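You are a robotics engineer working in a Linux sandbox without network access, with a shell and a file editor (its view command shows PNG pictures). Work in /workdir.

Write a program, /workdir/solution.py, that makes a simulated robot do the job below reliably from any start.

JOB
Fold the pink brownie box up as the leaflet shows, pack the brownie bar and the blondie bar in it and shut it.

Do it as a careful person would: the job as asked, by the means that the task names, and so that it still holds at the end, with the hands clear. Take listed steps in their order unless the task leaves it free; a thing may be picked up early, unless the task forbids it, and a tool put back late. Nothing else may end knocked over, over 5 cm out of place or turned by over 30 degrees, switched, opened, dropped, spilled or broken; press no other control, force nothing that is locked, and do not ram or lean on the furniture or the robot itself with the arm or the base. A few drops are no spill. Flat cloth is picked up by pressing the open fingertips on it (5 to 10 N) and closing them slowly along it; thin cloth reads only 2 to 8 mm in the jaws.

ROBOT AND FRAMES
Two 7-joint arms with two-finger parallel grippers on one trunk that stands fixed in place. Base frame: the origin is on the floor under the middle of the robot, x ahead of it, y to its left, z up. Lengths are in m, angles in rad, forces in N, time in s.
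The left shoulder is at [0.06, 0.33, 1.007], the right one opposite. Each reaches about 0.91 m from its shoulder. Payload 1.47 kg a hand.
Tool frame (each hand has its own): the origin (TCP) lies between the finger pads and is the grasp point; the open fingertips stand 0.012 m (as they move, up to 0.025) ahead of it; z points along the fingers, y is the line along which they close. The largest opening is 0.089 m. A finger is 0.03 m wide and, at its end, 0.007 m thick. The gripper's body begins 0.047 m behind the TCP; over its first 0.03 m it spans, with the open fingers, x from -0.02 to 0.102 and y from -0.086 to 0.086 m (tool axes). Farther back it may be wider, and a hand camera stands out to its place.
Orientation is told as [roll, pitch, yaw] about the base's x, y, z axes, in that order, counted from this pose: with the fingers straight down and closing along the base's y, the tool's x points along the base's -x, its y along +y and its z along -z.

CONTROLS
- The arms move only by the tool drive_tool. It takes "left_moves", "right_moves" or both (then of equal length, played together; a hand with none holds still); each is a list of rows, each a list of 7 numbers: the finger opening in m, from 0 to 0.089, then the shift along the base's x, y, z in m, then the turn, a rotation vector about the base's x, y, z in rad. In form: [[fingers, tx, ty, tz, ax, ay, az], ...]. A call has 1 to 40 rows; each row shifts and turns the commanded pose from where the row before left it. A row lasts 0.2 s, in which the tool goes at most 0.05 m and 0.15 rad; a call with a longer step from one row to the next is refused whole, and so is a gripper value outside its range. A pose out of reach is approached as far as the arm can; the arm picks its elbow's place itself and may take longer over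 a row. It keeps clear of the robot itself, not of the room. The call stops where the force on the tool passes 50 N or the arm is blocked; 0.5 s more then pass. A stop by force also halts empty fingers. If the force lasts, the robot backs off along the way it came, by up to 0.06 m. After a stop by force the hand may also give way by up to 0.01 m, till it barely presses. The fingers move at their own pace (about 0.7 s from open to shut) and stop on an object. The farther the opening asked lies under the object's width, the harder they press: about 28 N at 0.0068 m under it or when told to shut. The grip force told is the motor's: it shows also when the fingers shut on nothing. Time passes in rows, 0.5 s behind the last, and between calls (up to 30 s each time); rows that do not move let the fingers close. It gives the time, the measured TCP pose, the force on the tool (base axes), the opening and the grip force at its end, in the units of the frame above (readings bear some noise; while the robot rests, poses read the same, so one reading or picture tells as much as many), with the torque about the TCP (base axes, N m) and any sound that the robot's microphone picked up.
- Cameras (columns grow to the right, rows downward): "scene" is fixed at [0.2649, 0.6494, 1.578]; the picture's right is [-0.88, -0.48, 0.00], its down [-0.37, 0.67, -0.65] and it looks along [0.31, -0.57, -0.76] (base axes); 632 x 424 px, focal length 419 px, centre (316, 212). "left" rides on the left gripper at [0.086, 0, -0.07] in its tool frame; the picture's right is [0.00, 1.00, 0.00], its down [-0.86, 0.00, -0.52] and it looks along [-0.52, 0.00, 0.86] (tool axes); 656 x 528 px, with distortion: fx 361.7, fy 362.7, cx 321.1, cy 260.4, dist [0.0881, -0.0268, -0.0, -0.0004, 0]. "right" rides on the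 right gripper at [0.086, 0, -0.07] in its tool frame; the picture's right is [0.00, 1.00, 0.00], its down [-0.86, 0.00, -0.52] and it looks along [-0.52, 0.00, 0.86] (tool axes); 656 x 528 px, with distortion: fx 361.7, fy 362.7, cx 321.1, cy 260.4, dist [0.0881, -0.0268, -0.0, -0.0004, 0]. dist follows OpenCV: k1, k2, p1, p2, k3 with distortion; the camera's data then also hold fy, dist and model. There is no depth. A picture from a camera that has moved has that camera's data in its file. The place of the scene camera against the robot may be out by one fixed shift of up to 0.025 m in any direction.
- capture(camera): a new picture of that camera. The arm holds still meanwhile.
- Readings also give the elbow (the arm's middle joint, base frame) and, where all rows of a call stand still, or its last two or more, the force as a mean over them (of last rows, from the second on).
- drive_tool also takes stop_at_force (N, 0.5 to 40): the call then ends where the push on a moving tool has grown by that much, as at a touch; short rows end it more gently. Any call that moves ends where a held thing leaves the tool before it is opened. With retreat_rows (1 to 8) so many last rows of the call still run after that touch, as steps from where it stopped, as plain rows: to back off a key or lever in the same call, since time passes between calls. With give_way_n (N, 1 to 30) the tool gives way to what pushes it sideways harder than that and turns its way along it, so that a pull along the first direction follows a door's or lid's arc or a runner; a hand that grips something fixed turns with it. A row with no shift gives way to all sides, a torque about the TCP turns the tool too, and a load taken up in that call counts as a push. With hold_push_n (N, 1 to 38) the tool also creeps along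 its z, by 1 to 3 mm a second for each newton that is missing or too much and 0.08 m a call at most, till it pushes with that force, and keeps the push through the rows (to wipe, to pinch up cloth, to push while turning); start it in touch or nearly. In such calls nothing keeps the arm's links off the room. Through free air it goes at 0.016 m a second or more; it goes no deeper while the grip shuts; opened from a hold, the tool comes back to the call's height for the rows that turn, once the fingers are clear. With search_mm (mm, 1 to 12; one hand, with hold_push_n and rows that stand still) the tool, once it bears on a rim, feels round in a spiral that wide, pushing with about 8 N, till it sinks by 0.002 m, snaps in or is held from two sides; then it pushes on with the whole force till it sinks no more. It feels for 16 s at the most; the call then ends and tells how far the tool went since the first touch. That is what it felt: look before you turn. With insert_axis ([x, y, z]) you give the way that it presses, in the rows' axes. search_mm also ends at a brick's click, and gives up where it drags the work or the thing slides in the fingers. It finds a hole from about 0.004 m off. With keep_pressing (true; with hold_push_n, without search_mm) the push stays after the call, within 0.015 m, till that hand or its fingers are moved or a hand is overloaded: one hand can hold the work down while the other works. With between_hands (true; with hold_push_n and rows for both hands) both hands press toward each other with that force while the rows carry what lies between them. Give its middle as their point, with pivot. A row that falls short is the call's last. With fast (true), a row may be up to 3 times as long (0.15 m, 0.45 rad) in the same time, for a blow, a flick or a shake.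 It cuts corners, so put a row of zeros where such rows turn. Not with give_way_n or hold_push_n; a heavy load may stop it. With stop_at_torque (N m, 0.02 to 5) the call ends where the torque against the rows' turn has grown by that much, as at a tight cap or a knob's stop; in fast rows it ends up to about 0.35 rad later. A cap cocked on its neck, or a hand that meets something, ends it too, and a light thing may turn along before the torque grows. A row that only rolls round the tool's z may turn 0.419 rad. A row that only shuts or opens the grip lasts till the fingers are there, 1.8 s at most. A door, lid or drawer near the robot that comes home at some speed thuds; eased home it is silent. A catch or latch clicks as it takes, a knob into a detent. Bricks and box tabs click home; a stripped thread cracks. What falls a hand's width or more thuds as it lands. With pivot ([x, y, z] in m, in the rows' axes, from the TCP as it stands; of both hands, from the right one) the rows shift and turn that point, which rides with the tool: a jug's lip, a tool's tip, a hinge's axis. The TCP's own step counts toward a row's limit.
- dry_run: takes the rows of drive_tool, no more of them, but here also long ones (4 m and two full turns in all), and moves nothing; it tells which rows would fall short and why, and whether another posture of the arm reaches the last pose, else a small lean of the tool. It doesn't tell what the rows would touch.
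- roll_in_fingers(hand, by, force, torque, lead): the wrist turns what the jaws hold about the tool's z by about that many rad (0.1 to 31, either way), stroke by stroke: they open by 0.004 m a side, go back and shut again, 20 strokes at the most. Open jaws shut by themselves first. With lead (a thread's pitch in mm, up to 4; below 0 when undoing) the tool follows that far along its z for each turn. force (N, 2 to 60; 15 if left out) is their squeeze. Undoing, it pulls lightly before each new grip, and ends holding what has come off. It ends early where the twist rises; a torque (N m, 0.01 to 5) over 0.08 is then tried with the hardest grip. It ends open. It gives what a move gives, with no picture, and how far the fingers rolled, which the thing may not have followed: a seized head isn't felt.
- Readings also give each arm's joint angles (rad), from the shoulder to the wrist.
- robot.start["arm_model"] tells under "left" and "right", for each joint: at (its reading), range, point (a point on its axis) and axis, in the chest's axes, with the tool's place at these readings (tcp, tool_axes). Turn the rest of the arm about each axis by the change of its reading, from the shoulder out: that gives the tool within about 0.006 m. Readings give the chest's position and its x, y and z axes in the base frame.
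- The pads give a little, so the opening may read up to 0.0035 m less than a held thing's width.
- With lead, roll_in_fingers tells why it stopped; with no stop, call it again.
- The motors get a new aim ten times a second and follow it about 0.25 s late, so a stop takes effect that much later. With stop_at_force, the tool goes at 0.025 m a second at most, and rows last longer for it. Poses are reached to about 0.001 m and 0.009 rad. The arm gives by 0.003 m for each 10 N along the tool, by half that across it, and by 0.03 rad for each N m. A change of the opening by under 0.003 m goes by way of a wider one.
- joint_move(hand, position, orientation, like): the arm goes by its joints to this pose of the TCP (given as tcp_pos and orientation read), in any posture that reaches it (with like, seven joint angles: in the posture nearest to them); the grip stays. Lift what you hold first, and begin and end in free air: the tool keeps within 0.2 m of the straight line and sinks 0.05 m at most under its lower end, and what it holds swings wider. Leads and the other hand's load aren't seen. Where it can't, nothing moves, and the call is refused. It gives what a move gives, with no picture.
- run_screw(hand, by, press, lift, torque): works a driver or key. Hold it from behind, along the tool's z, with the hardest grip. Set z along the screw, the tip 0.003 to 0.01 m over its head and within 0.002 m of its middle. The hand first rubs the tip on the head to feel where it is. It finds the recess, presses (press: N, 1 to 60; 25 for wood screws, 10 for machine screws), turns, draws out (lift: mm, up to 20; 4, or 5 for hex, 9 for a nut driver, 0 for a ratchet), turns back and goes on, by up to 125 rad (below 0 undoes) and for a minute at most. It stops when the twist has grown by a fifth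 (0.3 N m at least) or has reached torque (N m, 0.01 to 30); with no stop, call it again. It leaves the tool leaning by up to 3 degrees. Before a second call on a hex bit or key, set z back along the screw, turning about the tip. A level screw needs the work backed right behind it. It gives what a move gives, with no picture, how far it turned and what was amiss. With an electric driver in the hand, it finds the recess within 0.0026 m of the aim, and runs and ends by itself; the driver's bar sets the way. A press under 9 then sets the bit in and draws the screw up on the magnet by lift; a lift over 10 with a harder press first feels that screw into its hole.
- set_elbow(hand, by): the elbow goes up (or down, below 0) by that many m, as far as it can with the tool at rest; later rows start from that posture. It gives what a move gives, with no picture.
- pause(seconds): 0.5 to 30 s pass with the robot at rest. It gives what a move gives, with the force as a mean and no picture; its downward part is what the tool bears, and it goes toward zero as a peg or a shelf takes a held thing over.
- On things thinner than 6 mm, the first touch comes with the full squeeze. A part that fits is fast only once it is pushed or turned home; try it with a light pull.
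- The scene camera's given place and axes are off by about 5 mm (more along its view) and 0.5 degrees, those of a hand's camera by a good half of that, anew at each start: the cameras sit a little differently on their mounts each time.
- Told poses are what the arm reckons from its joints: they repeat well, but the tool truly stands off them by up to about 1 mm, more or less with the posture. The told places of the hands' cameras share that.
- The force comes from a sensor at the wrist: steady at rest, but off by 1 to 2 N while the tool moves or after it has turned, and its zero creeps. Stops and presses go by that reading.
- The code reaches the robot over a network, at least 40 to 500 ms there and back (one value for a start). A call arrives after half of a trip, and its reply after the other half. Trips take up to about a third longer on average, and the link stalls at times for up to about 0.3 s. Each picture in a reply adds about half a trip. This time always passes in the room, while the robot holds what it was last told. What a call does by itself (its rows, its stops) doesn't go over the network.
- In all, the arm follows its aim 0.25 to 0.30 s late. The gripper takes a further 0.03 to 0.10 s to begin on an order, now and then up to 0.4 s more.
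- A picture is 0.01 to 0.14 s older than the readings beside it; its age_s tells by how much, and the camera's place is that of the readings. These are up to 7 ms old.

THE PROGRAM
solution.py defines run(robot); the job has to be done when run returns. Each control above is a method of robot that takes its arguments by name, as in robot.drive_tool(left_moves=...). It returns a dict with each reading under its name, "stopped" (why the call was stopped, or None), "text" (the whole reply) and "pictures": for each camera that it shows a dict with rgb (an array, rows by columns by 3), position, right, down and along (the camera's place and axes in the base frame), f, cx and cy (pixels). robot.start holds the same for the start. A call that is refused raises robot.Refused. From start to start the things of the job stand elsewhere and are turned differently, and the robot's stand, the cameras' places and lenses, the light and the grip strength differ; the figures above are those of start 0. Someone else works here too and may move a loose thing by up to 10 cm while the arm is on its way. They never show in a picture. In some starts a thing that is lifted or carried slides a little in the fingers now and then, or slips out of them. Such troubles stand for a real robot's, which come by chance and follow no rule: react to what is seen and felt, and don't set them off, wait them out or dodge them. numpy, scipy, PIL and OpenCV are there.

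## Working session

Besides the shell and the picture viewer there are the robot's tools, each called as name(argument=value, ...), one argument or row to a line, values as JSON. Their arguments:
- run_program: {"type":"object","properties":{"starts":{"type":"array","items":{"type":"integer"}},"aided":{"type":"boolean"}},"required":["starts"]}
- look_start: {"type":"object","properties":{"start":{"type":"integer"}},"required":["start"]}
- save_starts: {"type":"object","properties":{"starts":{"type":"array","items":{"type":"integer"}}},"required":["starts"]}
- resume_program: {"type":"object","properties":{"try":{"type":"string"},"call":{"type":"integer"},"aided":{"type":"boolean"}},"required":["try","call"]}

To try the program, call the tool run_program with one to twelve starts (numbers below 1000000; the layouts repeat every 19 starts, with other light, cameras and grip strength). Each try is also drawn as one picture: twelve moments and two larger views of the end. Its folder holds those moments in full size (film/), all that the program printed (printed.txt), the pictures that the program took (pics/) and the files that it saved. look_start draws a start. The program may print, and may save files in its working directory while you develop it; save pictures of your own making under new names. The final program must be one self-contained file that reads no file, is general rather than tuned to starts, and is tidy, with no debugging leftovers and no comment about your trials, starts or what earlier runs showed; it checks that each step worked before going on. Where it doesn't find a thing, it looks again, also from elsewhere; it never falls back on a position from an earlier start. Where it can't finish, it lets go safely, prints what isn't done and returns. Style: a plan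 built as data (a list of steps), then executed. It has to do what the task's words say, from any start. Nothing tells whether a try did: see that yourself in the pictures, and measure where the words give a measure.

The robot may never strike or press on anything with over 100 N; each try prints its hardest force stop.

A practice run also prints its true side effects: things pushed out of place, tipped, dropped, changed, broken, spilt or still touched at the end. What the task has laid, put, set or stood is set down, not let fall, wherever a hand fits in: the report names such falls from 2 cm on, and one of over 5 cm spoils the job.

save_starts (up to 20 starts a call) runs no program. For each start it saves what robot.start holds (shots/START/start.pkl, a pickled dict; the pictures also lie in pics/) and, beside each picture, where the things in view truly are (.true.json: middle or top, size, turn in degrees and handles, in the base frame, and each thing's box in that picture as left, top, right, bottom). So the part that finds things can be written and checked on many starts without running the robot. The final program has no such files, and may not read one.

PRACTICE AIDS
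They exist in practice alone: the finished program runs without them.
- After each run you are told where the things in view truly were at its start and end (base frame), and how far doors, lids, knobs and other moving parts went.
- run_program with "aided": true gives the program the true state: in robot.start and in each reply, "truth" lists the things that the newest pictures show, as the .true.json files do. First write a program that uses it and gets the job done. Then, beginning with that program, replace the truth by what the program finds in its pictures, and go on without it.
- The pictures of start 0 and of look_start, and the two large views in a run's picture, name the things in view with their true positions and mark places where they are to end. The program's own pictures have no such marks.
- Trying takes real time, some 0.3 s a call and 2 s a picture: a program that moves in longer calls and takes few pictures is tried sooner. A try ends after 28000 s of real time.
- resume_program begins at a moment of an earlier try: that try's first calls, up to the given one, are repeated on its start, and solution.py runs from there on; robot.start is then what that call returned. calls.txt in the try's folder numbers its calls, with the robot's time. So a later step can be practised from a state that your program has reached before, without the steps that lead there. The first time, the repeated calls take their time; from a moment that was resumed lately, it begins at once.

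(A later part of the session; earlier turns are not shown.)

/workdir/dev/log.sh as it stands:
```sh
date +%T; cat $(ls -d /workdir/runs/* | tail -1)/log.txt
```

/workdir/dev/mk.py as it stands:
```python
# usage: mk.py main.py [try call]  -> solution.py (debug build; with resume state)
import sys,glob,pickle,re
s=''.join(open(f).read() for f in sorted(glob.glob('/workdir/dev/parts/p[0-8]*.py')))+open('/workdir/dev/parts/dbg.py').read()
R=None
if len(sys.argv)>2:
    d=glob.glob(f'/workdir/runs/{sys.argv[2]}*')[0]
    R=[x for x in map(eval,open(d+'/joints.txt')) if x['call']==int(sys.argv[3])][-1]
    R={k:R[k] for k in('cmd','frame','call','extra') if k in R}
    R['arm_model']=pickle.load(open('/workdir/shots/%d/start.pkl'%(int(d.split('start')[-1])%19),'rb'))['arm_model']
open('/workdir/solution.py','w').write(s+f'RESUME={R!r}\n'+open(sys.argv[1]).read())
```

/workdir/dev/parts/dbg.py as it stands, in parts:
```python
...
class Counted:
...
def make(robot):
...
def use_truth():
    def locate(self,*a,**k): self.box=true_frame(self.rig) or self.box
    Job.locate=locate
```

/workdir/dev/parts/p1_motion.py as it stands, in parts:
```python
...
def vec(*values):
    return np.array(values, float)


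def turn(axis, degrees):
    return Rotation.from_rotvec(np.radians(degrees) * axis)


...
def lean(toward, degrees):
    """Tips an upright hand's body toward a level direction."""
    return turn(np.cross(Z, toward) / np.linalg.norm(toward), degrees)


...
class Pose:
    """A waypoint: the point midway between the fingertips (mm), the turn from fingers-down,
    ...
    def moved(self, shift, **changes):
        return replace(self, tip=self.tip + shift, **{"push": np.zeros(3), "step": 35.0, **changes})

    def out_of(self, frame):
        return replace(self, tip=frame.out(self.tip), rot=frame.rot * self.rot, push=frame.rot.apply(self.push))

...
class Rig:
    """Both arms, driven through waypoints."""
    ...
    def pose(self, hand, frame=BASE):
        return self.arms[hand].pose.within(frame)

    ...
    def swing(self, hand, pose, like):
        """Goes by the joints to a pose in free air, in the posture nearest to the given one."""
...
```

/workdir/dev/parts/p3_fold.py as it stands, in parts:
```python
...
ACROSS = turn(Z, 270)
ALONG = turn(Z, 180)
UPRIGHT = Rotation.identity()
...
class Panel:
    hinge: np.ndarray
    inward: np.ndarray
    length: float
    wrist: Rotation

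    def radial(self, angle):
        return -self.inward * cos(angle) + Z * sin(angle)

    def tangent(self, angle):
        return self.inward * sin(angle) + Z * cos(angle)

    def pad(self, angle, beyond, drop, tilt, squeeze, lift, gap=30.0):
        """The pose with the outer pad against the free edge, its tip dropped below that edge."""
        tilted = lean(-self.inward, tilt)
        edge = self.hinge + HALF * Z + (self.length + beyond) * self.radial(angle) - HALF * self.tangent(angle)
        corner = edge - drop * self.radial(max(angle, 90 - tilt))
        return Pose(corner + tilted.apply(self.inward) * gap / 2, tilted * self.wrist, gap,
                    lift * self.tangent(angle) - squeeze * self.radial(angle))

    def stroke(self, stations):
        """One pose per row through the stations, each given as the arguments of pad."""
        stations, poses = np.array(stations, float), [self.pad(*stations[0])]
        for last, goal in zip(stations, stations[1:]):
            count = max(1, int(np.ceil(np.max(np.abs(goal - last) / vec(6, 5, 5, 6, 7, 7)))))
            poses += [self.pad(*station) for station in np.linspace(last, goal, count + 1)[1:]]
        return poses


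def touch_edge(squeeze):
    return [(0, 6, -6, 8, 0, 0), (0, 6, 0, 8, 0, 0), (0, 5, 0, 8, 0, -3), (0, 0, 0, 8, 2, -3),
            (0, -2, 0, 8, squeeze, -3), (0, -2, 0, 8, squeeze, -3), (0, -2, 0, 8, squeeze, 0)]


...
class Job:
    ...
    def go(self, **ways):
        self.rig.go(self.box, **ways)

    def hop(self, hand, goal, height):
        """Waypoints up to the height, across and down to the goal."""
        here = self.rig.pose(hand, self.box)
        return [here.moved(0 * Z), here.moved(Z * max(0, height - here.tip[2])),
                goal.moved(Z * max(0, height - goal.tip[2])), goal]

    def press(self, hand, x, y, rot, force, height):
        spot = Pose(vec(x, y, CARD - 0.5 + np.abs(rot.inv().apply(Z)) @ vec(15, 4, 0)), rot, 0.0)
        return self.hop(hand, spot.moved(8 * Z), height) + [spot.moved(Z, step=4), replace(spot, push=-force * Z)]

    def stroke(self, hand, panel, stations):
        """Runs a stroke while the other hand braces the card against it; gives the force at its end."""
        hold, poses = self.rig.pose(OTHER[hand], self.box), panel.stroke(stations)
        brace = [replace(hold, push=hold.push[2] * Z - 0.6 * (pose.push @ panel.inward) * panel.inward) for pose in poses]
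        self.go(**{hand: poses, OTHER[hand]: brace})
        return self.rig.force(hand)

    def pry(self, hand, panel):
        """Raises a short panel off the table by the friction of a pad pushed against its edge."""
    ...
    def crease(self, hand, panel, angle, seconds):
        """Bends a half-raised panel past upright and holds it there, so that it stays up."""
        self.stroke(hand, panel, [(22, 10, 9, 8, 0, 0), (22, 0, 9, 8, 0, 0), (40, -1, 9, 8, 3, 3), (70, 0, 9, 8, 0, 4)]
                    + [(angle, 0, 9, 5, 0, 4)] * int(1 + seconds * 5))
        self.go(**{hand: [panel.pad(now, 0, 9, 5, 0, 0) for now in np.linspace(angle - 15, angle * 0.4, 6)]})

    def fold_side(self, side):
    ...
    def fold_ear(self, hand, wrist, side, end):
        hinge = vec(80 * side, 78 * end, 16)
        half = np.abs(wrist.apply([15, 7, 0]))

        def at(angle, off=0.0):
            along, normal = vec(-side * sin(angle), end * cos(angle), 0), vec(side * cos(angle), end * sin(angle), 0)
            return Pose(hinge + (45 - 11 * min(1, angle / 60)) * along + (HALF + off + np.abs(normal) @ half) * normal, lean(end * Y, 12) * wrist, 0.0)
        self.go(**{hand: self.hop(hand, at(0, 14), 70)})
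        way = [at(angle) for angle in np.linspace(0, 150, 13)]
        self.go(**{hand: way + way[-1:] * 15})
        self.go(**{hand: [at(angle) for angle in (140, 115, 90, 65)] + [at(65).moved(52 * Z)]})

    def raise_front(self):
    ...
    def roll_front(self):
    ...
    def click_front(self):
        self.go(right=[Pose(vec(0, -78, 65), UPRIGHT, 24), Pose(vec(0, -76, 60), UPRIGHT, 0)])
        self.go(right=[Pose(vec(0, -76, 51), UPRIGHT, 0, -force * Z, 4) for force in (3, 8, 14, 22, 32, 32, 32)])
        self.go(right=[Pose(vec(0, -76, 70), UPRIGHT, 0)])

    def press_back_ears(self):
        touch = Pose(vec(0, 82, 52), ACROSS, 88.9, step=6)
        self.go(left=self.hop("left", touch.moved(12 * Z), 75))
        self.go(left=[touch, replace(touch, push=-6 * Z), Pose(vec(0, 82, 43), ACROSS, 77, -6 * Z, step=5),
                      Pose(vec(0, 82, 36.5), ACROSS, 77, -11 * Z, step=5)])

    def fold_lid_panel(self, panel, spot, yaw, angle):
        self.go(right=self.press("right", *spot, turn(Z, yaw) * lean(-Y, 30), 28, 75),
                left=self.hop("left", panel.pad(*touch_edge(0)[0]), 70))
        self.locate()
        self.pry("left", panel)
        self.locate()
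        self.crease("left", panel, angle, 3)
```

resume_program(
  try="032_start7",
  call=66,
  aided=true,
)

```text
start 7: the program ran to its end; ended at 226 s after 16 calls; force stops 0; side effects: bake box lid is still touched; picture: runs/033_start7/film.png
truly, at the start (base frame, m): pink brownie box middle [0.491, 0.127, 0.785], turned -8.0 degrees; brownie bar middle [0.466, -0.186, 0.8], turned 94.0 degrees; pink brownie box inside top [0.492, 0.129, 0.787], turned -8.0 degrees; blondie bar middle [0.376, -0.192, 0.8], turned 94.0 degrees; serving slab middle [0.421, -0.189, 0.787], turned 94.0 degrees; pink brownie box left side middle [0.392, 0.14, 0.785], turned to -0.0 degrees (shut 90.0, open 0.0); pink brownie box left front ear middle [0.377, 0.034, 0.785], turned to -0.0 degrees (shut 90.0, open 0.0); pink brownie box left back ear middle [0.406, 0.245, 0.785], turned to 0.0 degrees (shut 90.0, open 0.0); pink brownie box inner wall middle [0.47, -0.032, 0.785], turned to 0.0 degrees (shut 90.0, open 0.0); pink brownie box front wall middle [0.477, 0.022, 0.785], turned to -0.0 degrees (shut 90.0, open 0.0); pink brownie box wall top middle [0.474, -0.005, 0.785], turned to -0.0 degrees (shut 90.0, open 0.0); pink brownie box back wall middle [0.506, 0.232, 0.785], turned to -0.0 degrees (shut 90.0, open 0.0); pink brownie box left lid wing middle [0.43, 0.346, 0.785], turned to 0.0 degrees (shut 90.0, open 0.0); pink brownie box right side middle [0.591, 0.113, 0.785], turned to -0.0 degrees (shut 90.0, open 0.0); pink brownie box right front ear middle [0.577, 0.007, 0.785], turned to -0.0 degrees (shut 90.0, open 0.0); pink brownie box lid middle [0.519, 0.331, 0.785], turned to 0.0 degrees (shut 90.0, open 0.0)
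truly, at the end (base frame, m): pink brownie box middle [0.49, 0.127, 0.785], turned -6.0 degrees; pink brownie box inside top [0.49, 0.129, 0.787], turned -6.0 degrees; pink brownie box right lid wing middle [0.589, 0.327, 0.803], turned to 77.1 degrees (shut 90.0, open 0.0); pink brownie box lid middle [0.513, 0.332, 0.785], turned to 0.1 degrees (shut 90.0, open 0.0); pink brownie box left lid wing middle [0.436, 0.344, 0.803], turned to 73.8 degrees (shut 90.0, open 0.0); pink brownie box back wall middle [0.502, 0.232, 0.785], turned to -0.1 degrees (shut 90.0, open 0.0); pink brownie box left back ear middle [0.45, 0.213, 0.808], turned to 84.5 degrees (shut 90.0, open 0.0); pink brownie box right back ear middle [0.548, 0.203, 0.808], turned to 83.2 degrees (shut 90.0, open 0.0); pink brownie box lid flap middle [0.523, 0.427, 0.785], turned to 0.2 degrees (shut 90.0, open 0.0); pink brownie box left side middle [0.415, 0.135, 0.809], turned to 91.5 degrees (shut 90.0, open 0.0); pink brownie box right side middle [0.566, 0.119, 0.809], turned to 91.5 degrees (shut 90.0, open 0.0); pink brownie box inner wall middle [0.482, 0.053, 0.809], turned to 88.7 degrees (shut 90.0, open 0.0); pink brownie box wall top middle [0.482, 0.049, 0.833], turned to 90.5 degrees (shut 90.0, open 0.0); pink brownie box left front ear middle [0.435, 0.054, 0.808], turned to 89.6 degrees (shut 90.0, open 0.0); pink brownie box front wall middle [0.481, 0.046, 0.809], turned to 89.4 degrees (shut 90.0, open 0.0); pink brownie box right front ear middle [0.528, 0.044, 0.808], turned to 89.6 degrees (shut 90.0, open 0.0)
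truly, parts that move: pink brownie box left side turns from 90 (shut) to 0 (open) degrees: -0 at the start, -0 to 91.6 on the way, 91.5 at the end; pink brownie box left front ear turns from 90 (shut) to 0 (open) degrees: -0 at the start, -0 to 90 on the way, 89.6 at the end; pink brownie box left back ear turns from 90 (shut) to 0 (open) degrees: 0 at the start, 0 to 87.5 on the way, 84.5 at the end; pink brownie box inner wall turns from 90 (shut) to 0 (open) degrees: 0 at the start, 0 to 111.1 on the way, 88.7 at the end; pink brownie box front wall turns from 90 (shut) to 0 (open) degrees: -0 at the start, -0 to 90.5 on the way, 89.4 at the end; pink brownie box wall top turns from 90 (shut) to 0 (open) degrees: -0 at the start, -0 to 90.5 on the way, 90.5 at the end; pink brownie box back wall turns from 90 (shut) to 0 (open) degrees: -0 at the start, -0.1 to 0.3 on the way, -0.1 at the end; pink brownie box left lid wing turns from 90 (shut) to 0 (open) degrees: 0 at the start, 0 to 132 on the way, 73.8 at the end
```

```bash
sh /workdir/dev/log.sh
```

```text
23:58:48
172.1 #67 run r[ -0.4 -200.4 200.4]g0 F[ 0.1 -0.4 0.1] box[0. 0.]0.0 LS=92 RS=92 LFE=90 RFE=90 LBE=85 RBE=83 FW=89 WT=90 IW=89
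t: 175.6
left_tcp_pos: [0.4995, 0.2074, 0.8858]
left_orientation: [-0.004, -0.002, -1.695]
left_wrist_force: [-5.4, -2.2, -0.1]
left_ft_torque: [0.33, -0.82, 0.02]
left_gripper_width: 0.0759
left_gripper_force: 0.0
left_joint angles: [-0.382, 0.079, 0.661, 2.217, -0.061, 0.867, 1.765]
left_elbow: [0.1309, 0.324, 1.2961]
right_tcp_pos: [0.4686, -0.0707, 1.0079]
right_orientation: [0.0, 0.004, -0.121]
right_wrist_force: [0.0, -0.3, 0.4]
right_ft_torque: [0.03, 0.02, 0.0]
right_gripper_width: 0.0
right_gripper_force: 19.7
right_joint angles: [0.393, 0.026, 0.175, 1.892, -0.003, 1.225, -2.454]
right_elbow: [0.1109, -0.2989, 1.299]
chest position: [-0.0001, 0.0, 1.007]
chest axes: [[1.0, 0.0, 0.0], [0.0, 1.0, 0.0], [0.0, 0.0, 1.0]]
178.4 #69 run l[-103.1 233.7 6.9]g30 F[-4.8 -2.5 -0.1] box[-0. 0.1]0.1
183.3 #70 fold_lid_panel l[-102.8 233.9 6.9]g30 F[-5.2 -2.2 -0.4] r[ 35. 190.3 3. ]g0 F[-1.2 -3.9 16.3] box[-0.2 1. ]-0.1
187.9 #71 stroke l[-81.9 234.4 30.4]g33 F[-20.7 -1.2 8.2] r[ 35. 189.1 2.8]g0 F[ 6.1 -0.1 24.6] box[0. 0.]0.0 LW=45
190.3 #72 stroke l[-105.5 233.8 19.1]g30 F[-4.9 -2.6 -0.2] r[ 35.1 189.2 2.7]g0 F[-1. -1.5 25.9] box[0. 0.]0.0 LW=19
198.4 #73 stroke l[-37.6 234.3 24. ]g30 F[-6.7 -1.9 4.2] r[ 35.1 189.3 2.6]g0 F[ 1.1 -2. 25.6] box[0. 0.]0.0 LW=132
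200.3 #74 crease l[-80.9 234.5 21.5]g30 F[-5. -2.3 -0.4] rF[ 0.9 -2.4 25.7] box[0. 0.]0.0 LW=74
[ 0.6  1.1  0.4  1.  -0.1  0.6 -2.3] [-0.5 -0.1  0.4  2.6  0.1  0.5  1.2]
201.7 #75 run r[ 34.8 189. 34.4]g0 F[ 0.1 -0.5 0.1] box[-1.6 -2.5]0.3
202.9 #76 run r[ 35. 148.3 84.1]g0 F[ 0.2 -0.1 -0.1] box[-1.6 -2.5]0.3
205.8 #77 run l[101. 234.1 6.7]g30 F[-4.8 -3.7 -0.1] box[-1.6 -2.5]0.3
209.0 #78 fold_lid_panel l[100.2 234.5 6.9]g30 F[-5.2 -3.2 -0.3] r[-10.2 184.7 2.8]g0 F[-2.4 -7. 25.6] box[-1.7 -2.2]0.0
213.7 #79 stroke l[ 78.1 235.1 33.9]g33 F[ 7.8 -1.4 9. ] r[ -9.3 187.3 2.9]g0 F[-7.8 -2.7 26.1] box[1. 0.1]0.7 RW=53
216.1 #80 stroke l[102.4 233.9 19.6]g30 F[-5.4 -3.2 -0.5] r[ -9.2 187.4 3. ]g0 F[-2.2 -2.6 26.1] box[1. 0.1]0.7 RW=23
224.2 #81 stroke l[ 36.4 234.3 22.5]g31 F[-3.1 -3.2 3.4] r[ -7.8 187.5 2.9]g0 F[-3.4 -1.8 25.1] box[0. 0.]0.0 RW=138
226.0 #82 crease l[ 78.1 233.4 22.4]g30 F[-5.1 -2.8 -0.4] rF[-3.8 -2.2 25.5] box[0. 0.]0.0 RW=77
[ 0.9  0.9  0.1  1.4 -0.1  0.3 -1.6] [-0.4  0.5  0.4  1.8 -0.3  1.   1.6]
```

View /workdir/runs/033_start7/film.png

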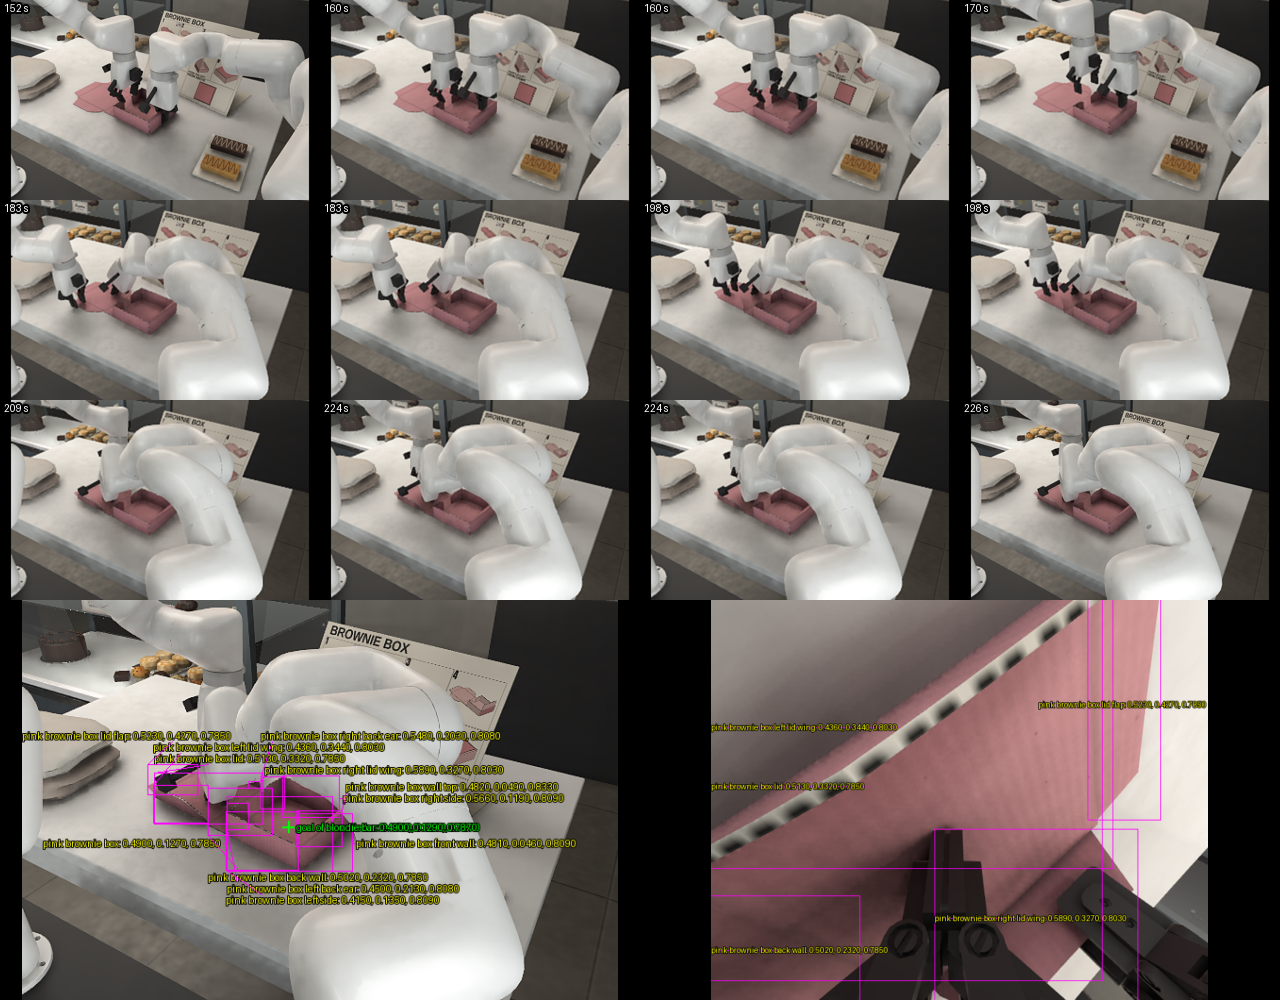

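```bash
cd /workdir
python3 - <<'E'
s=open('/workdir/dev/parts/p3_fold.py').read()
s=s.replace('''    wrist: Rotation

    def radial''','''    wrist: Rotation
    gap: float = 30.0

    def radial''')
s=s.replace("squeeze, lift, gap=30.0):","squeeze, lift):")
s=s.replace("Pose(corner + tilted.apply(self.inward) * gap / 2, tilted * self.wrist, gap,","Pose(corner + tilted.apply(self.inward) * (self.gap / 2 or -6.5), tilted * self.wrist, self.gap,")
open('/workdir/dev/parts/p3_fold.py','w').write(s)
E
cat > dev/main.py <<'E'
def run(robot):
    use_truth(); job=make(robot); job.locate(); rig=job.rig
    flap=Panel(vec(0,282.3,0),-Y,39.2,ALONG)
    job.go(left=job.hop('left',Pose(vec(60,310,60),ACROSS,30),60))
    job.go(right=job.press('right',0,190,lean(-Y,30),28,15),left=job.hop('left',flap.pad(*touch_edge(0)[0]),50))
    job.locate(); job.pry('left',flap); job.locate()
    shut=replace(flap,gap=0.0)
    job.go(left=job.hop('left',shut.pad(22,10,9,8,0,0),32))
    job.crease('left',shut,172,6)
    lid=Panel(vec(0,81.5,0),-Y,202,ALONG,60.0)
    job.go(right=job.press('right',0,10,lean(-Y,25),25,75),left=job.hop('left',lid.pad(*touch_edge(0)[0]),55))
    job.locate()
    job.stroke('left',lid,touch_edge(5)+[(8,-3,1,16,5,.5)])
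    job.stroke('left',lid,[(8,-3,1,16,5,.5),(15,-4,2,25,4,.5)])
    job.stroke('left',lid,[(15,-4,2,25,4,.5),(30,-5,8,25,2,1)])
    job.stroke('left',lid,[(30,-5,8,25,2,1),(55,-5,15,25,0,1)])
    job.stroke('left',lid,[(55,-5,15,25,0,1),(80,-5,15,25,0,1)])
    job.stroke('left',lid,[(80,-5,15,25,0,1)]+[(105,-5,15,25,0,1)]*25)
    job.go(left=[lid.pad(a,0,12,25,0,0) for a in range(95,40,-10)])
E
python3 dev/mk.py dev/main.py 033 82
```

```text
(no output)
```

resume_program(
  try="033_start7",
  call=82,
  aided=true,
)

```text
start 7: the program ran to its end; ended at 279 s after 16 calls; force stops 0; side effects: bake box is still touched; picture: runs/034_start7/film.png
truly, at the start (base frame, m): pink brownie box middle [0.491, 0.127, 0.785], turned -8.0 degrees; brownie bar middle [0.466, -0.186, 0.8], turned 94.0 degrees; pink brownie box inside top [0.492, 0.129, 0.787], turned -8.0 degrees; blondie bar middle [0.376, -0.192, 0.8], turned 94.0 degrees; serving slab middle [0.421, -0.189, 0.787], turned 94.0 degrees; pink brownie box left side middle [0.392, 0.14, 0.785], turned to -0.0 degrees (shut 90.0, open 0.0); pink brownie box left front ear middle [0.377, 0.034, 0.785], turned to -0.0 degrees (shut 90.0, open 0.0); pink brownie box left back ear middle [0.406, 0.245, 0.785], turned to 0.0 degrees (shut 90.0, open 0.0); pink brownie box inner wall middle [0.47, -0.032, 0.785], turned to 0.0 degrees (shut 90.0, open 0.0); pink brownie box front wall middle [0.477, 0.022, 0.785], turned to -0.0 degrees (shut 90.0, open 0.0); pink brownie box wall top middle [0.474, -0.005, 0.785], turned to -0.0 degrees (shut 90.0, open 0.0); pink brownie box back wall middle [0.506, 0.232, 0.785], turned to -0.0 degrees (shut 90.0, open 0.0); pink brownie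 box left lid wing middle [0.43, 0.346, 0.785], turned to 0.0 degrees (shut 90.0, open 0.0); pink brownie box right side middle [0.591, 0.113, 0.785], turned to -0.0 degrees (shut 90.0, open 0.0); pink brownie box right front ear middle [0.577, 0.007, 0.785], turned to -0.0 degrees (shut 90.0, open 0.0); pink brownie box lid middle [0.519, 0.331, 0.785], turned to 0.0 degrees (shut 90.0, open 0.0)
truly, at the end (base frame, m): pink brownie box middle [0.49, 0.126, 0.785], turned -6.0 degrees; pink brownie box inside top [0.49, 0.128, 0.787], turned -6.0 degrees; pink brownie box inner wall middle [0.482, 0.052, 0.809], turned to 88.8 degrees (shut 90.0, open 0.0); pink brownie box left side middle [0.415, 0.135, 0.809], turned to 91.2 degrees (shut 90.0, open 0.0); pink brownie box right side middle [0.566, 0.118, 0.809], turned to 90.9 degrees (shut 90.0, open 0.0); pink brownie box front wall middle [0.481, 0.045, 0.809], turned to 89.4 degrees (shut 90.0, open 0.0); pink brownie box wall top middle [0.482, 0.048, 0.833], turned to 90.3 degrees (shut 90.0, open 0.0); pink brownie box left front ear middle [0.435, 0.053, 0.808], turned to 89.6 degrees (shut 90.0, open 0.0); pink brownie box right front ear middle [0.528, 0.043, 0.809], turned to 89.6 degrees (shut 90.0, open 0.0); pink brownie box left back ear middle [0.45, 0.212, 0.808], turned to 84.6 degrees (shut 90.0, open 0.0); pink brownie box right back ear middle [0.548, 0.202, 0.809], turned to 83.2 degrees (shut 90.0, open 0.0); pink brownie box back wall middle [0.501, 0.232, 0.785], turned to 0.1 degrees (shut 90.0, open 0.0); pink brownie box lid flap middle [0.518, 0.39, 0.849], turned to 102.0 degrees (shut 90.0, open 0.0); pink brownie box lid middle [0.512, 0.328, 0.809], turned to 18.0 degrees (shut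 90.0, open 0.0); pink brownie box left lid wing middle [0.435, 0.333, 0.827], turned to 73.7 degrees (shut 90.0, open 0.0); pink brownie box right lid wing middle [0.587, 0.317, 0.827], turned to 77.0 degrees (shut 90.0, open 0.0)
truly, parts that move: pink brownie box left side turns from 90 (shut) to 0 (open) degrees: -0 at the start, -0 to 91.6 on the way, 91.2 at the end; pink brownie box left front ear turns from 90 (shut) to 0 (open) degrees: -0 at the start, -0 to 89.6 on the way, 89.6 at the end; pink brownie box left back ear turns from 90 (shut) to 0 (open) degrees: 0 at the start, 0 to 84.7 on the way, 84.6 at the end; pink brownie box inner wall turns from 90 (shut) to 0 (open) degrees: 0 at the start, 0 to 88.8 on the way, 88.8 at the end; pink brownie box front wall turns from 90 (shut) to 0 (open) degrees: -0 at the start, -0 to 89.4 on the way, 89.4 at the end; pink brownie box wall top turns from 90 (shut) to 0 (open) degrees: -0 at the start, -0 to 90.5 on the way, 90.3 at the end; pink brownie box back wall turns from 90 (shut) to 0 (open) degrees: -0 at the start, -0.1 to 7.8 on the way, 0.1 at the end; pink brownie box left lid wing turns from 90 (shut) to 0 (open) degrees: 0 at the start, 0 to 132 on the way, 73.7 at the end
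```

```bash
sh /workdir/dev/log.sh
```

```text
00:03:37
228.9 #83 run l[ 59. 308.6 58.3]g30 F[-4.9 -2.9 -0.4] rF[-3.2 -1.8 25.2] box[0. 0.]0.0 LS=92 RS=92 LFE=90 LBE=84 RBE=83 WT=90 IW=89 LW=74 RW=77
232.9 #84 run l[ -0.7 311.6 6.4]g30 F[-6.6 -3.3 -0.9] r[ 0.3 189.8 2.6]g0 F[-1.2 -0.1 25.9] box[0.1 0.1]0.1 FW=89
237.5 #85 stroke l[ 0.5 288.3 34.8]g33 F[-6.8 8.8 11.1] r[ 0.5 189.8 2.5]g0 F[-0.2 -6.7 25. ] box[0. 0.]0.0 FL=55
240.0 #86 stroke l[ 0.2 313.5 20. ]g30 F[-6.3 -3. -0.3] r[ 0.5 189.7 2.5]g0 F[ 0. -1.2 24.7] box[0. 0.]0.0 FL=25
241.8 #87 run l[ -0.3 332.4 6.2]g0 F[-6.4 -3.1 -0.4] rF[ 0.1 -1.2 24.8] box[0. 0.]0.0
254.7 #89 stroke l[ -0.6 257.3 6.1]g0 F[-8.9 -1.9 9.4] r[ 0.5 189.7 2.5]g0 F[ 0.3 -1.1 24.3] box[0. 0.]0.0 FL=172
256.5 #90 crease l[ -0.2 302. 25.4]g0 F[-6.6 -3.4 -0.2] rF[-0.1 -2. 25.2] box[0. 0.]0.0 FL=102
261.0 #91 run l[ -0.4 259.2 8.2]g60 F[-6.3 -2.9 -0.6] r[ 0.1 10. 2.5]g0 F[-3.3 -5.2 32.4] box[-0.1 -0. ]0.1 RFE=90
263.6 #92 stroke l[ 0.4 250.6 33.6]g62 F[-6. 5.5 0.4] r[ 0.2 10. 2.6]g0 F[-0.4 -3.8 21.3] box[ 0.1 -0.2]-0.3 LID=6
264.9 #93 stroke l[ 0.3 247.3 60.8]g62 F[-7. 5. 0.8] r[0.2 9.9 2.6]g0 F[-0.1 -3.2 20.7] box[ 0.1 -0.5]-0.2 LID=11
266.3 #94 stroke l[ 0.2 224.8 102.7]g62 F[-7.3 3.8 2.6] r[0.2 9.7 2.7]g0 F[ 1.3 0.1 19.2] box[ 0.2 -0.7]-0.3 LID=35
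268.2 #95 stroke l[ -0. 160.9 159. ]g60 F[-5.8 -1.1 0.2] r[0.1 9.7 2.7]g0 F[ 1.1 -0.1 19.4] box[-0. -0.6]-0.4 BW=8 LID=60
270.2 #96 stroke l[ 0. 84.8 190.5]g60 F[-6.4 -2.1 -0.3] r[0.1 9.7 2.7]g0 F[ 0.7 -0.8 20.3] box[-0. -0.6]-0.4 BW=0 LID=18
276.8 #97 stroke l[ 0.1 6.3 187.4]g60 F[-6.1 -2.2 -0.3] r[0. 9.7 2.7]g0 F[ 0.9 -0.4 19.9] box[-0. -0.6]-0.4
279.1 #98 run l[ 0.2 191.7 142.5]g60 F[-6.4 -2.6 -0.4] rF[ 0.7 -0.9 20.2] box[-0. -0.6]-0.4
```

```bash
cd /workdir
for r in 018 019 025 028; do sed -n '/^def run/,$p' runs/${r}_start7/solution.py; done
```

```text
def run(robot):
    use_truth(); job=make(robot); job.locate()
    job.go(left=[Pose(vec(-100,60,200),turn(Z,a),30) for a in (90,180,270)])
    job.fold_side(-1); job.fold_side(1)
    job.go(right=job.press("right",0,-35,lean(-Y,25),15,15))
    job.locate()
    job.fold_ear('left',ACROSS,1,1); job.fold_ear('left',ACROSS,-1,1)
    job.go(right=job.hop('right',Pose(vec(0,-100,90),UPRIGHT,0),90),left=job.press("left",0,35,lean(Y,15)*ACROSS,25,75))
    job.locate()
    job.fold_ear('right',UPRIGHT,1,-1); job.fold_ear('right',UPRIGHT,-1,-1)
    job.rig.robot.capture(camera='left')
    job.raise_front()
    job.rig.robot.capture(camera='left')
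    job.locate()
    job.roll_front()
    job.rig.robot.capture(camera='left')
    job.rig.robot.capture(camera='right')
def run(robot):
    use_truth(); job=make(robot); job.locate()
    job.fold_ear('left',ALONG,1,1); job.fold_ear('left',ALONG,-1,1)
    job.go(right=job.hop('right',Pose(vec(0,-100,90),UPRIGHT,0),90),left=job.press("left",0,35,lean(Y,15)*ACROSS,25,75))
    job.locate()
    job.fold_ear('right',UPRIGHT,1,-1); job.fold_ear('right',UPRIGHT,-1,-1)
    job.raise_front()
    job.locate()
    job.press_back_ears()
    job.rig.robot.capture(camera='left')
    job.locate()
    job.roll_front()
    job.rig.robot.capture(camera='left')
    job.rig.robot.capture(camera='right')
def run(robot):
    use_truth(); job=make(robot); job.locate()
    job.raise_front()
    job.locate()
    job.press_back_ears()
    job.locate()
    job.roll_front()
    job.rig.robot.capture(camera='left')
    job.rig.robot.capture(camera='right')
def run(robot):
    use_truth(); job=make(robot); job.locate()
    job.press_back_ears()
    job.locate()
    job.roll_front()
    job.rig.robot.capture(camera='right')
```

```bash
cd /workdir; python3 - <<'E'
s=open('/workdir/dev/parts/p3_fold.py').read()
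s=s.replace("np.linspace(0, 150, 13)","np.linspace(0, 163, 14)").replace("(140, 115, 90, 65)] + [at(65).moved(52 * Z)]","(145, 120, 95, 70)] + [at(70).moved(52 * Z)]")
s=s.replace('self.crease("left", panel, angle, 3)','self.crease("left", panel, angle, 4)')
s=s.rstrip()+'''

    def fold_flap(self):
        flap = Panel(vec(0, 282.3, 0), -Y, 39.2, ALONG)
        self.go(left=self.hop("left", Pose(vec(60, 310, 60), ACROSS, 30), 60))
        self.go(right=self.press("right", 0, 190, lean(-Y, 30), 28, 15), left=self.hop("left", flap.pad(*touch_edge(0)[0]), 50))
        self.locate()
        self.pry("left", flap)
        self.locate()
        flap = replace(flap, gap=0.0)
        self.go(left=self.hop("left", flap.pad(22, 10, 9, 8, 0, 0), 32))
        self.crease("left", flap, 172, 6)

    def raise_back(self):
        lid = Panel(vec(0, 81.5, 0), -Y, 202, ALONG, 60.0)
        self.go(right=self.press("right", 0, 10, lean(-Y, 25), 25, 75), left=self.hop("left", lid.pad(*touch_edge(0)[0]), 55))
        self.locate()
        self.stroke("left", lid, touch_edge(3) + [(8, -2, 1, 20, 2, .5)])
        self.stroke("left", lid, [(8, -2, 1, 20, 2, .5), (15, -2, 5, 25, 1, .5)])
        self.stroke("left", lid, [(15, -2, 5, 25, 1, .5), (30, -2, 20, 25, 0, 1)])
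        self.stroke("left", lid, [(30, -2, 20, 25, 0, 1), (55, -4, 35, 25, 0, 1)])
        self.stroke("left", lid, [(55, -4, 35, 25, 0, 1), (80, -4, 40, 25, 0, 1)])
        self.stroke("left", lid, [(80, -4, 40, 25, 0, 1)] + [(100, -4, 40, 25, 0, 1)] * 25)
        self.go(left=[lid.pad(now, 0, 25, 25, 0, 0) for now in range(90, 35, -10)])


'''
open('/workdir/dev/parts/p3_fold.py','w').write(s)
E
cat > dev/main.py <<'E'
def run(robot):
    use_truth(); job=make(robot); job.locate(); rig=job.rig
    rig.swing('right',Pose(vec(0,-200,200),UPRIGHT,0).out_of(job.box),[0.2,0,0.2,2.0,0,1.2,-2.6])
    job.go(left=[Pose(vec(-100,60,200),turn(Z,a),30) for a in (90,180,270)])
    job.fold_side(-1); job.fold_side(1)
    job.go(right=job.press("right",0,-35,lean(-Y,25),15,15))
    job.locate()
    job.fold_ear('left',ALONG,1,1); job.fold_ear('left',ALONG,-1,1)
    job.go(right=job.hop('right',Pose(vec(0,-100,90),UPRIGHT,0),90),left=job.press("left",0,35,lean(Y,15)*ACROSS,25,75))
    job.locate()
    job.fold_ear('right',UPRIGHT,1,-1); job.fold_ear('right',UPRIGHT,-1,-1)
    job.raise_front(); job.locate()
    job.press_back_ears(); job.locate()
    job.roll_front(); job.click_front()
    job.go(left=[job.rig.pose('left',job.box).moved(50*Z)]); job.locate()
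    near=Panel(vec(-71.8,235,0),X,37.7,ACROSS); far=Panel(vec(71.8,235,0),-X,37.7,ACROSS)
    job.go(left=job.hop('left',near.pad(*touch_edge(0)[0]),80))
    job.fold_lid_panel(near,(35,190),0,145)
    job.go(right=[rig.pose('right',job.box).moved(30*Z)])
    job.go(right=[rig.pose('right',job.box).moved(vec(0,-40,50))])
    job.go(left=job.hop('left',far.pad(*touch_edge(0)[0]),60))
    job.fold_lid_panel(far,(-10,185),-25,145)
    job.fold_flap()
    job.raise_back()
E
python3 dev/mk.py dev/main.py
```

```text
(no output)
```

run_program(
  starts=[7],
  aided=true,
)

```text
start 7: the program ran to its end; ended at 271 s after 90 calls; force stops 0; side effects: bake box is still touched; bake box flap is still touched; picture: runs/035_start7/film.png
truly, at the start (base frame, m): pink brownie box middle [0.491, 0.127, 0.785], turned -8.0 degrees; brownie bar middle [0.466, -0.186, 0.8], turned 94.0 degrees; pink brownie box inside top [0.492, 0.129, 0.787], turned -8.0 degrees; blondie bar middle [0.376, -0.192, 0.8], turned 94.0 degrees; serving slab middle [0.421, -0.189, 0.787], turned 94.0 degrees; pink brownie box left side middle [0.392, 0.14, 0.785], turned to -0.0 degrees (shut 90.0, open 0.0); pink brownie box left front ear middle [0.377, 0.034, 0.785], turned to -0.0 degrees (shut 90.0, open 0.0); pink brownie box left back ear middle [0.406, 0.245, 0.785], turned to 0.0 degrees (shut 90.0, open 0.0); pink brownie box inner wall middle [0.47, -0.032, 0.785], turned to 0.0 degrees (shut 90.0, open 0.0); pink brownie box front wall middle [0.477, 0.022, 0.785], turned to -0.0 degrees (shut 90.0, open 0.0); pink brownie box wall top middle [0.474, -0.005, 0.785], turned to -0.0 degrees (shut 90.0, open 0.0); pink brownie box back wall middle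 [0.506, 0.232, 0.785], turned to -0.0 degrees (shut 90.0, open 0.0); pink brownie box left lid wing middle [0.43, 0.346, 0.785], turned to 0.0 degrees (shut 90.0, open 0.0); pink brownie box right side middle [0.591, 0.113, 0.785], turned to -0.0 degrees (shut 90.0, open 0.0); pink brownie box right front ear middle [0.577, 0.007, 0.785], turned to -0.0 degrees (shut 90.0, open 0.0); pink brownie box lid middle [0.519, 0.331, 0.785], turned to 0.0 degrees (shut 90.0, open 0.0)
truly, at the end (base frame, m): pink brownie box middle [0.489, 0.125, 0.785], turned -7.0 degrees; brownie bar middle [0.466, -0.186, 0.8], turned 94.0 degrees; pink brownie box inside top [0.49, 0.127, 0.786], turned -7.0 degrees; blondie bar middle [0.376, -0.192, 0.8], turned 94.0 degrees; pink brownie box lid flap middle [0.52, 0.376, 0.874], turned to 103.2 degrees (shut 90.0, open 0.0); pink brownie box inner wall middle [0.48, 0.051, 0.809], turned to 90.0 degrees (shut 90.0, open 0.0); pink brownie box right side middle [0.566, 0.116, 0.809], turned to 89.1 degrees (shut 90.0, open 0.0); pink brownie box left side middle [0.413, 0.135, 0.809], turned to 89.1 degrees (shut 90.0, open 0.0); pink brownie box front wall middle [0.479, 0.044, 0.809], turned to 89.4 degrees (shut 90.0, open 0.0); pink brownie box wall top middle [0.48, 0.047, 0.833], turned to 89.2 degrees (shut 90.0, open 0.0); pink brownie box left back ear middle [0.449, 0.208, 0.809], turned to 92.4 degrees (shut 90.0, open 0.0); pink brownie box right back ear middle [0.549, 0.197, 0.809], turned to 89.7 degrees (shut 90.0, open 0.0); pink brownie box right front ear middle [0.527, 0.042, 0.81], turned to 89.6 degrees (shut 90.0, open 0.0); pink brownie box left front ear middle [0.433, 0.053, 0.81], turned to 89.6 degrees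 (shut 90.0, open 0.0); pink brownie box lid middle [0.514, 0.321, 0.824], turned to 23.3 degrees (shut 90.0, open 0.0); pink brownie box left lid wing middle [0.437, 0.325, 0.841], turned to 77.3 degrees (shut 90.0, open 0.0)
truly, parts that move: pink brownie box left side turns from 90 (shut) to 0 (open) degrees: -0 at the start, -0 to 134.1 on the way, 89.1 at the end; pink brownie box left front ear turns from 90 (shut) to 0 (open) degrees: -0 at the start, -0 to 160.7 on the way, 89.6 at the end; pink brownie box left back ear turns from 90 (shut) to 0 (open) degrees: 0 at the start, -0.1 to 163.4 on the way, 92.4 at the end; pink brownie box inner wall turns from 90 (shut) to 0 (open) degrees: 0 at the start, 0 to 111.5 on the way, 90 at the end; pink brownie box front wall turns from 90 (shut) to 0 (open) degrees: -0 at the start, -0 to 90.5 on the way, 89.4 at the end; pink brownie box wall top turns from 90 (shut) to 0 (open) degrees: -0 at the start, -0 to 89.4 on the way, 89.2 at the end; pink brownie box back wall turns from 90 (shut) to 0 (open) degrees: -0 at the start, -0.1 to 30.2 on the way, 30.2 at the end; pink brownie box left lid wing turns from 90 (shut) to 0 (open) degrees: 0 at the start, 0 to 145.9 on the way, 77.3 at the end
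```

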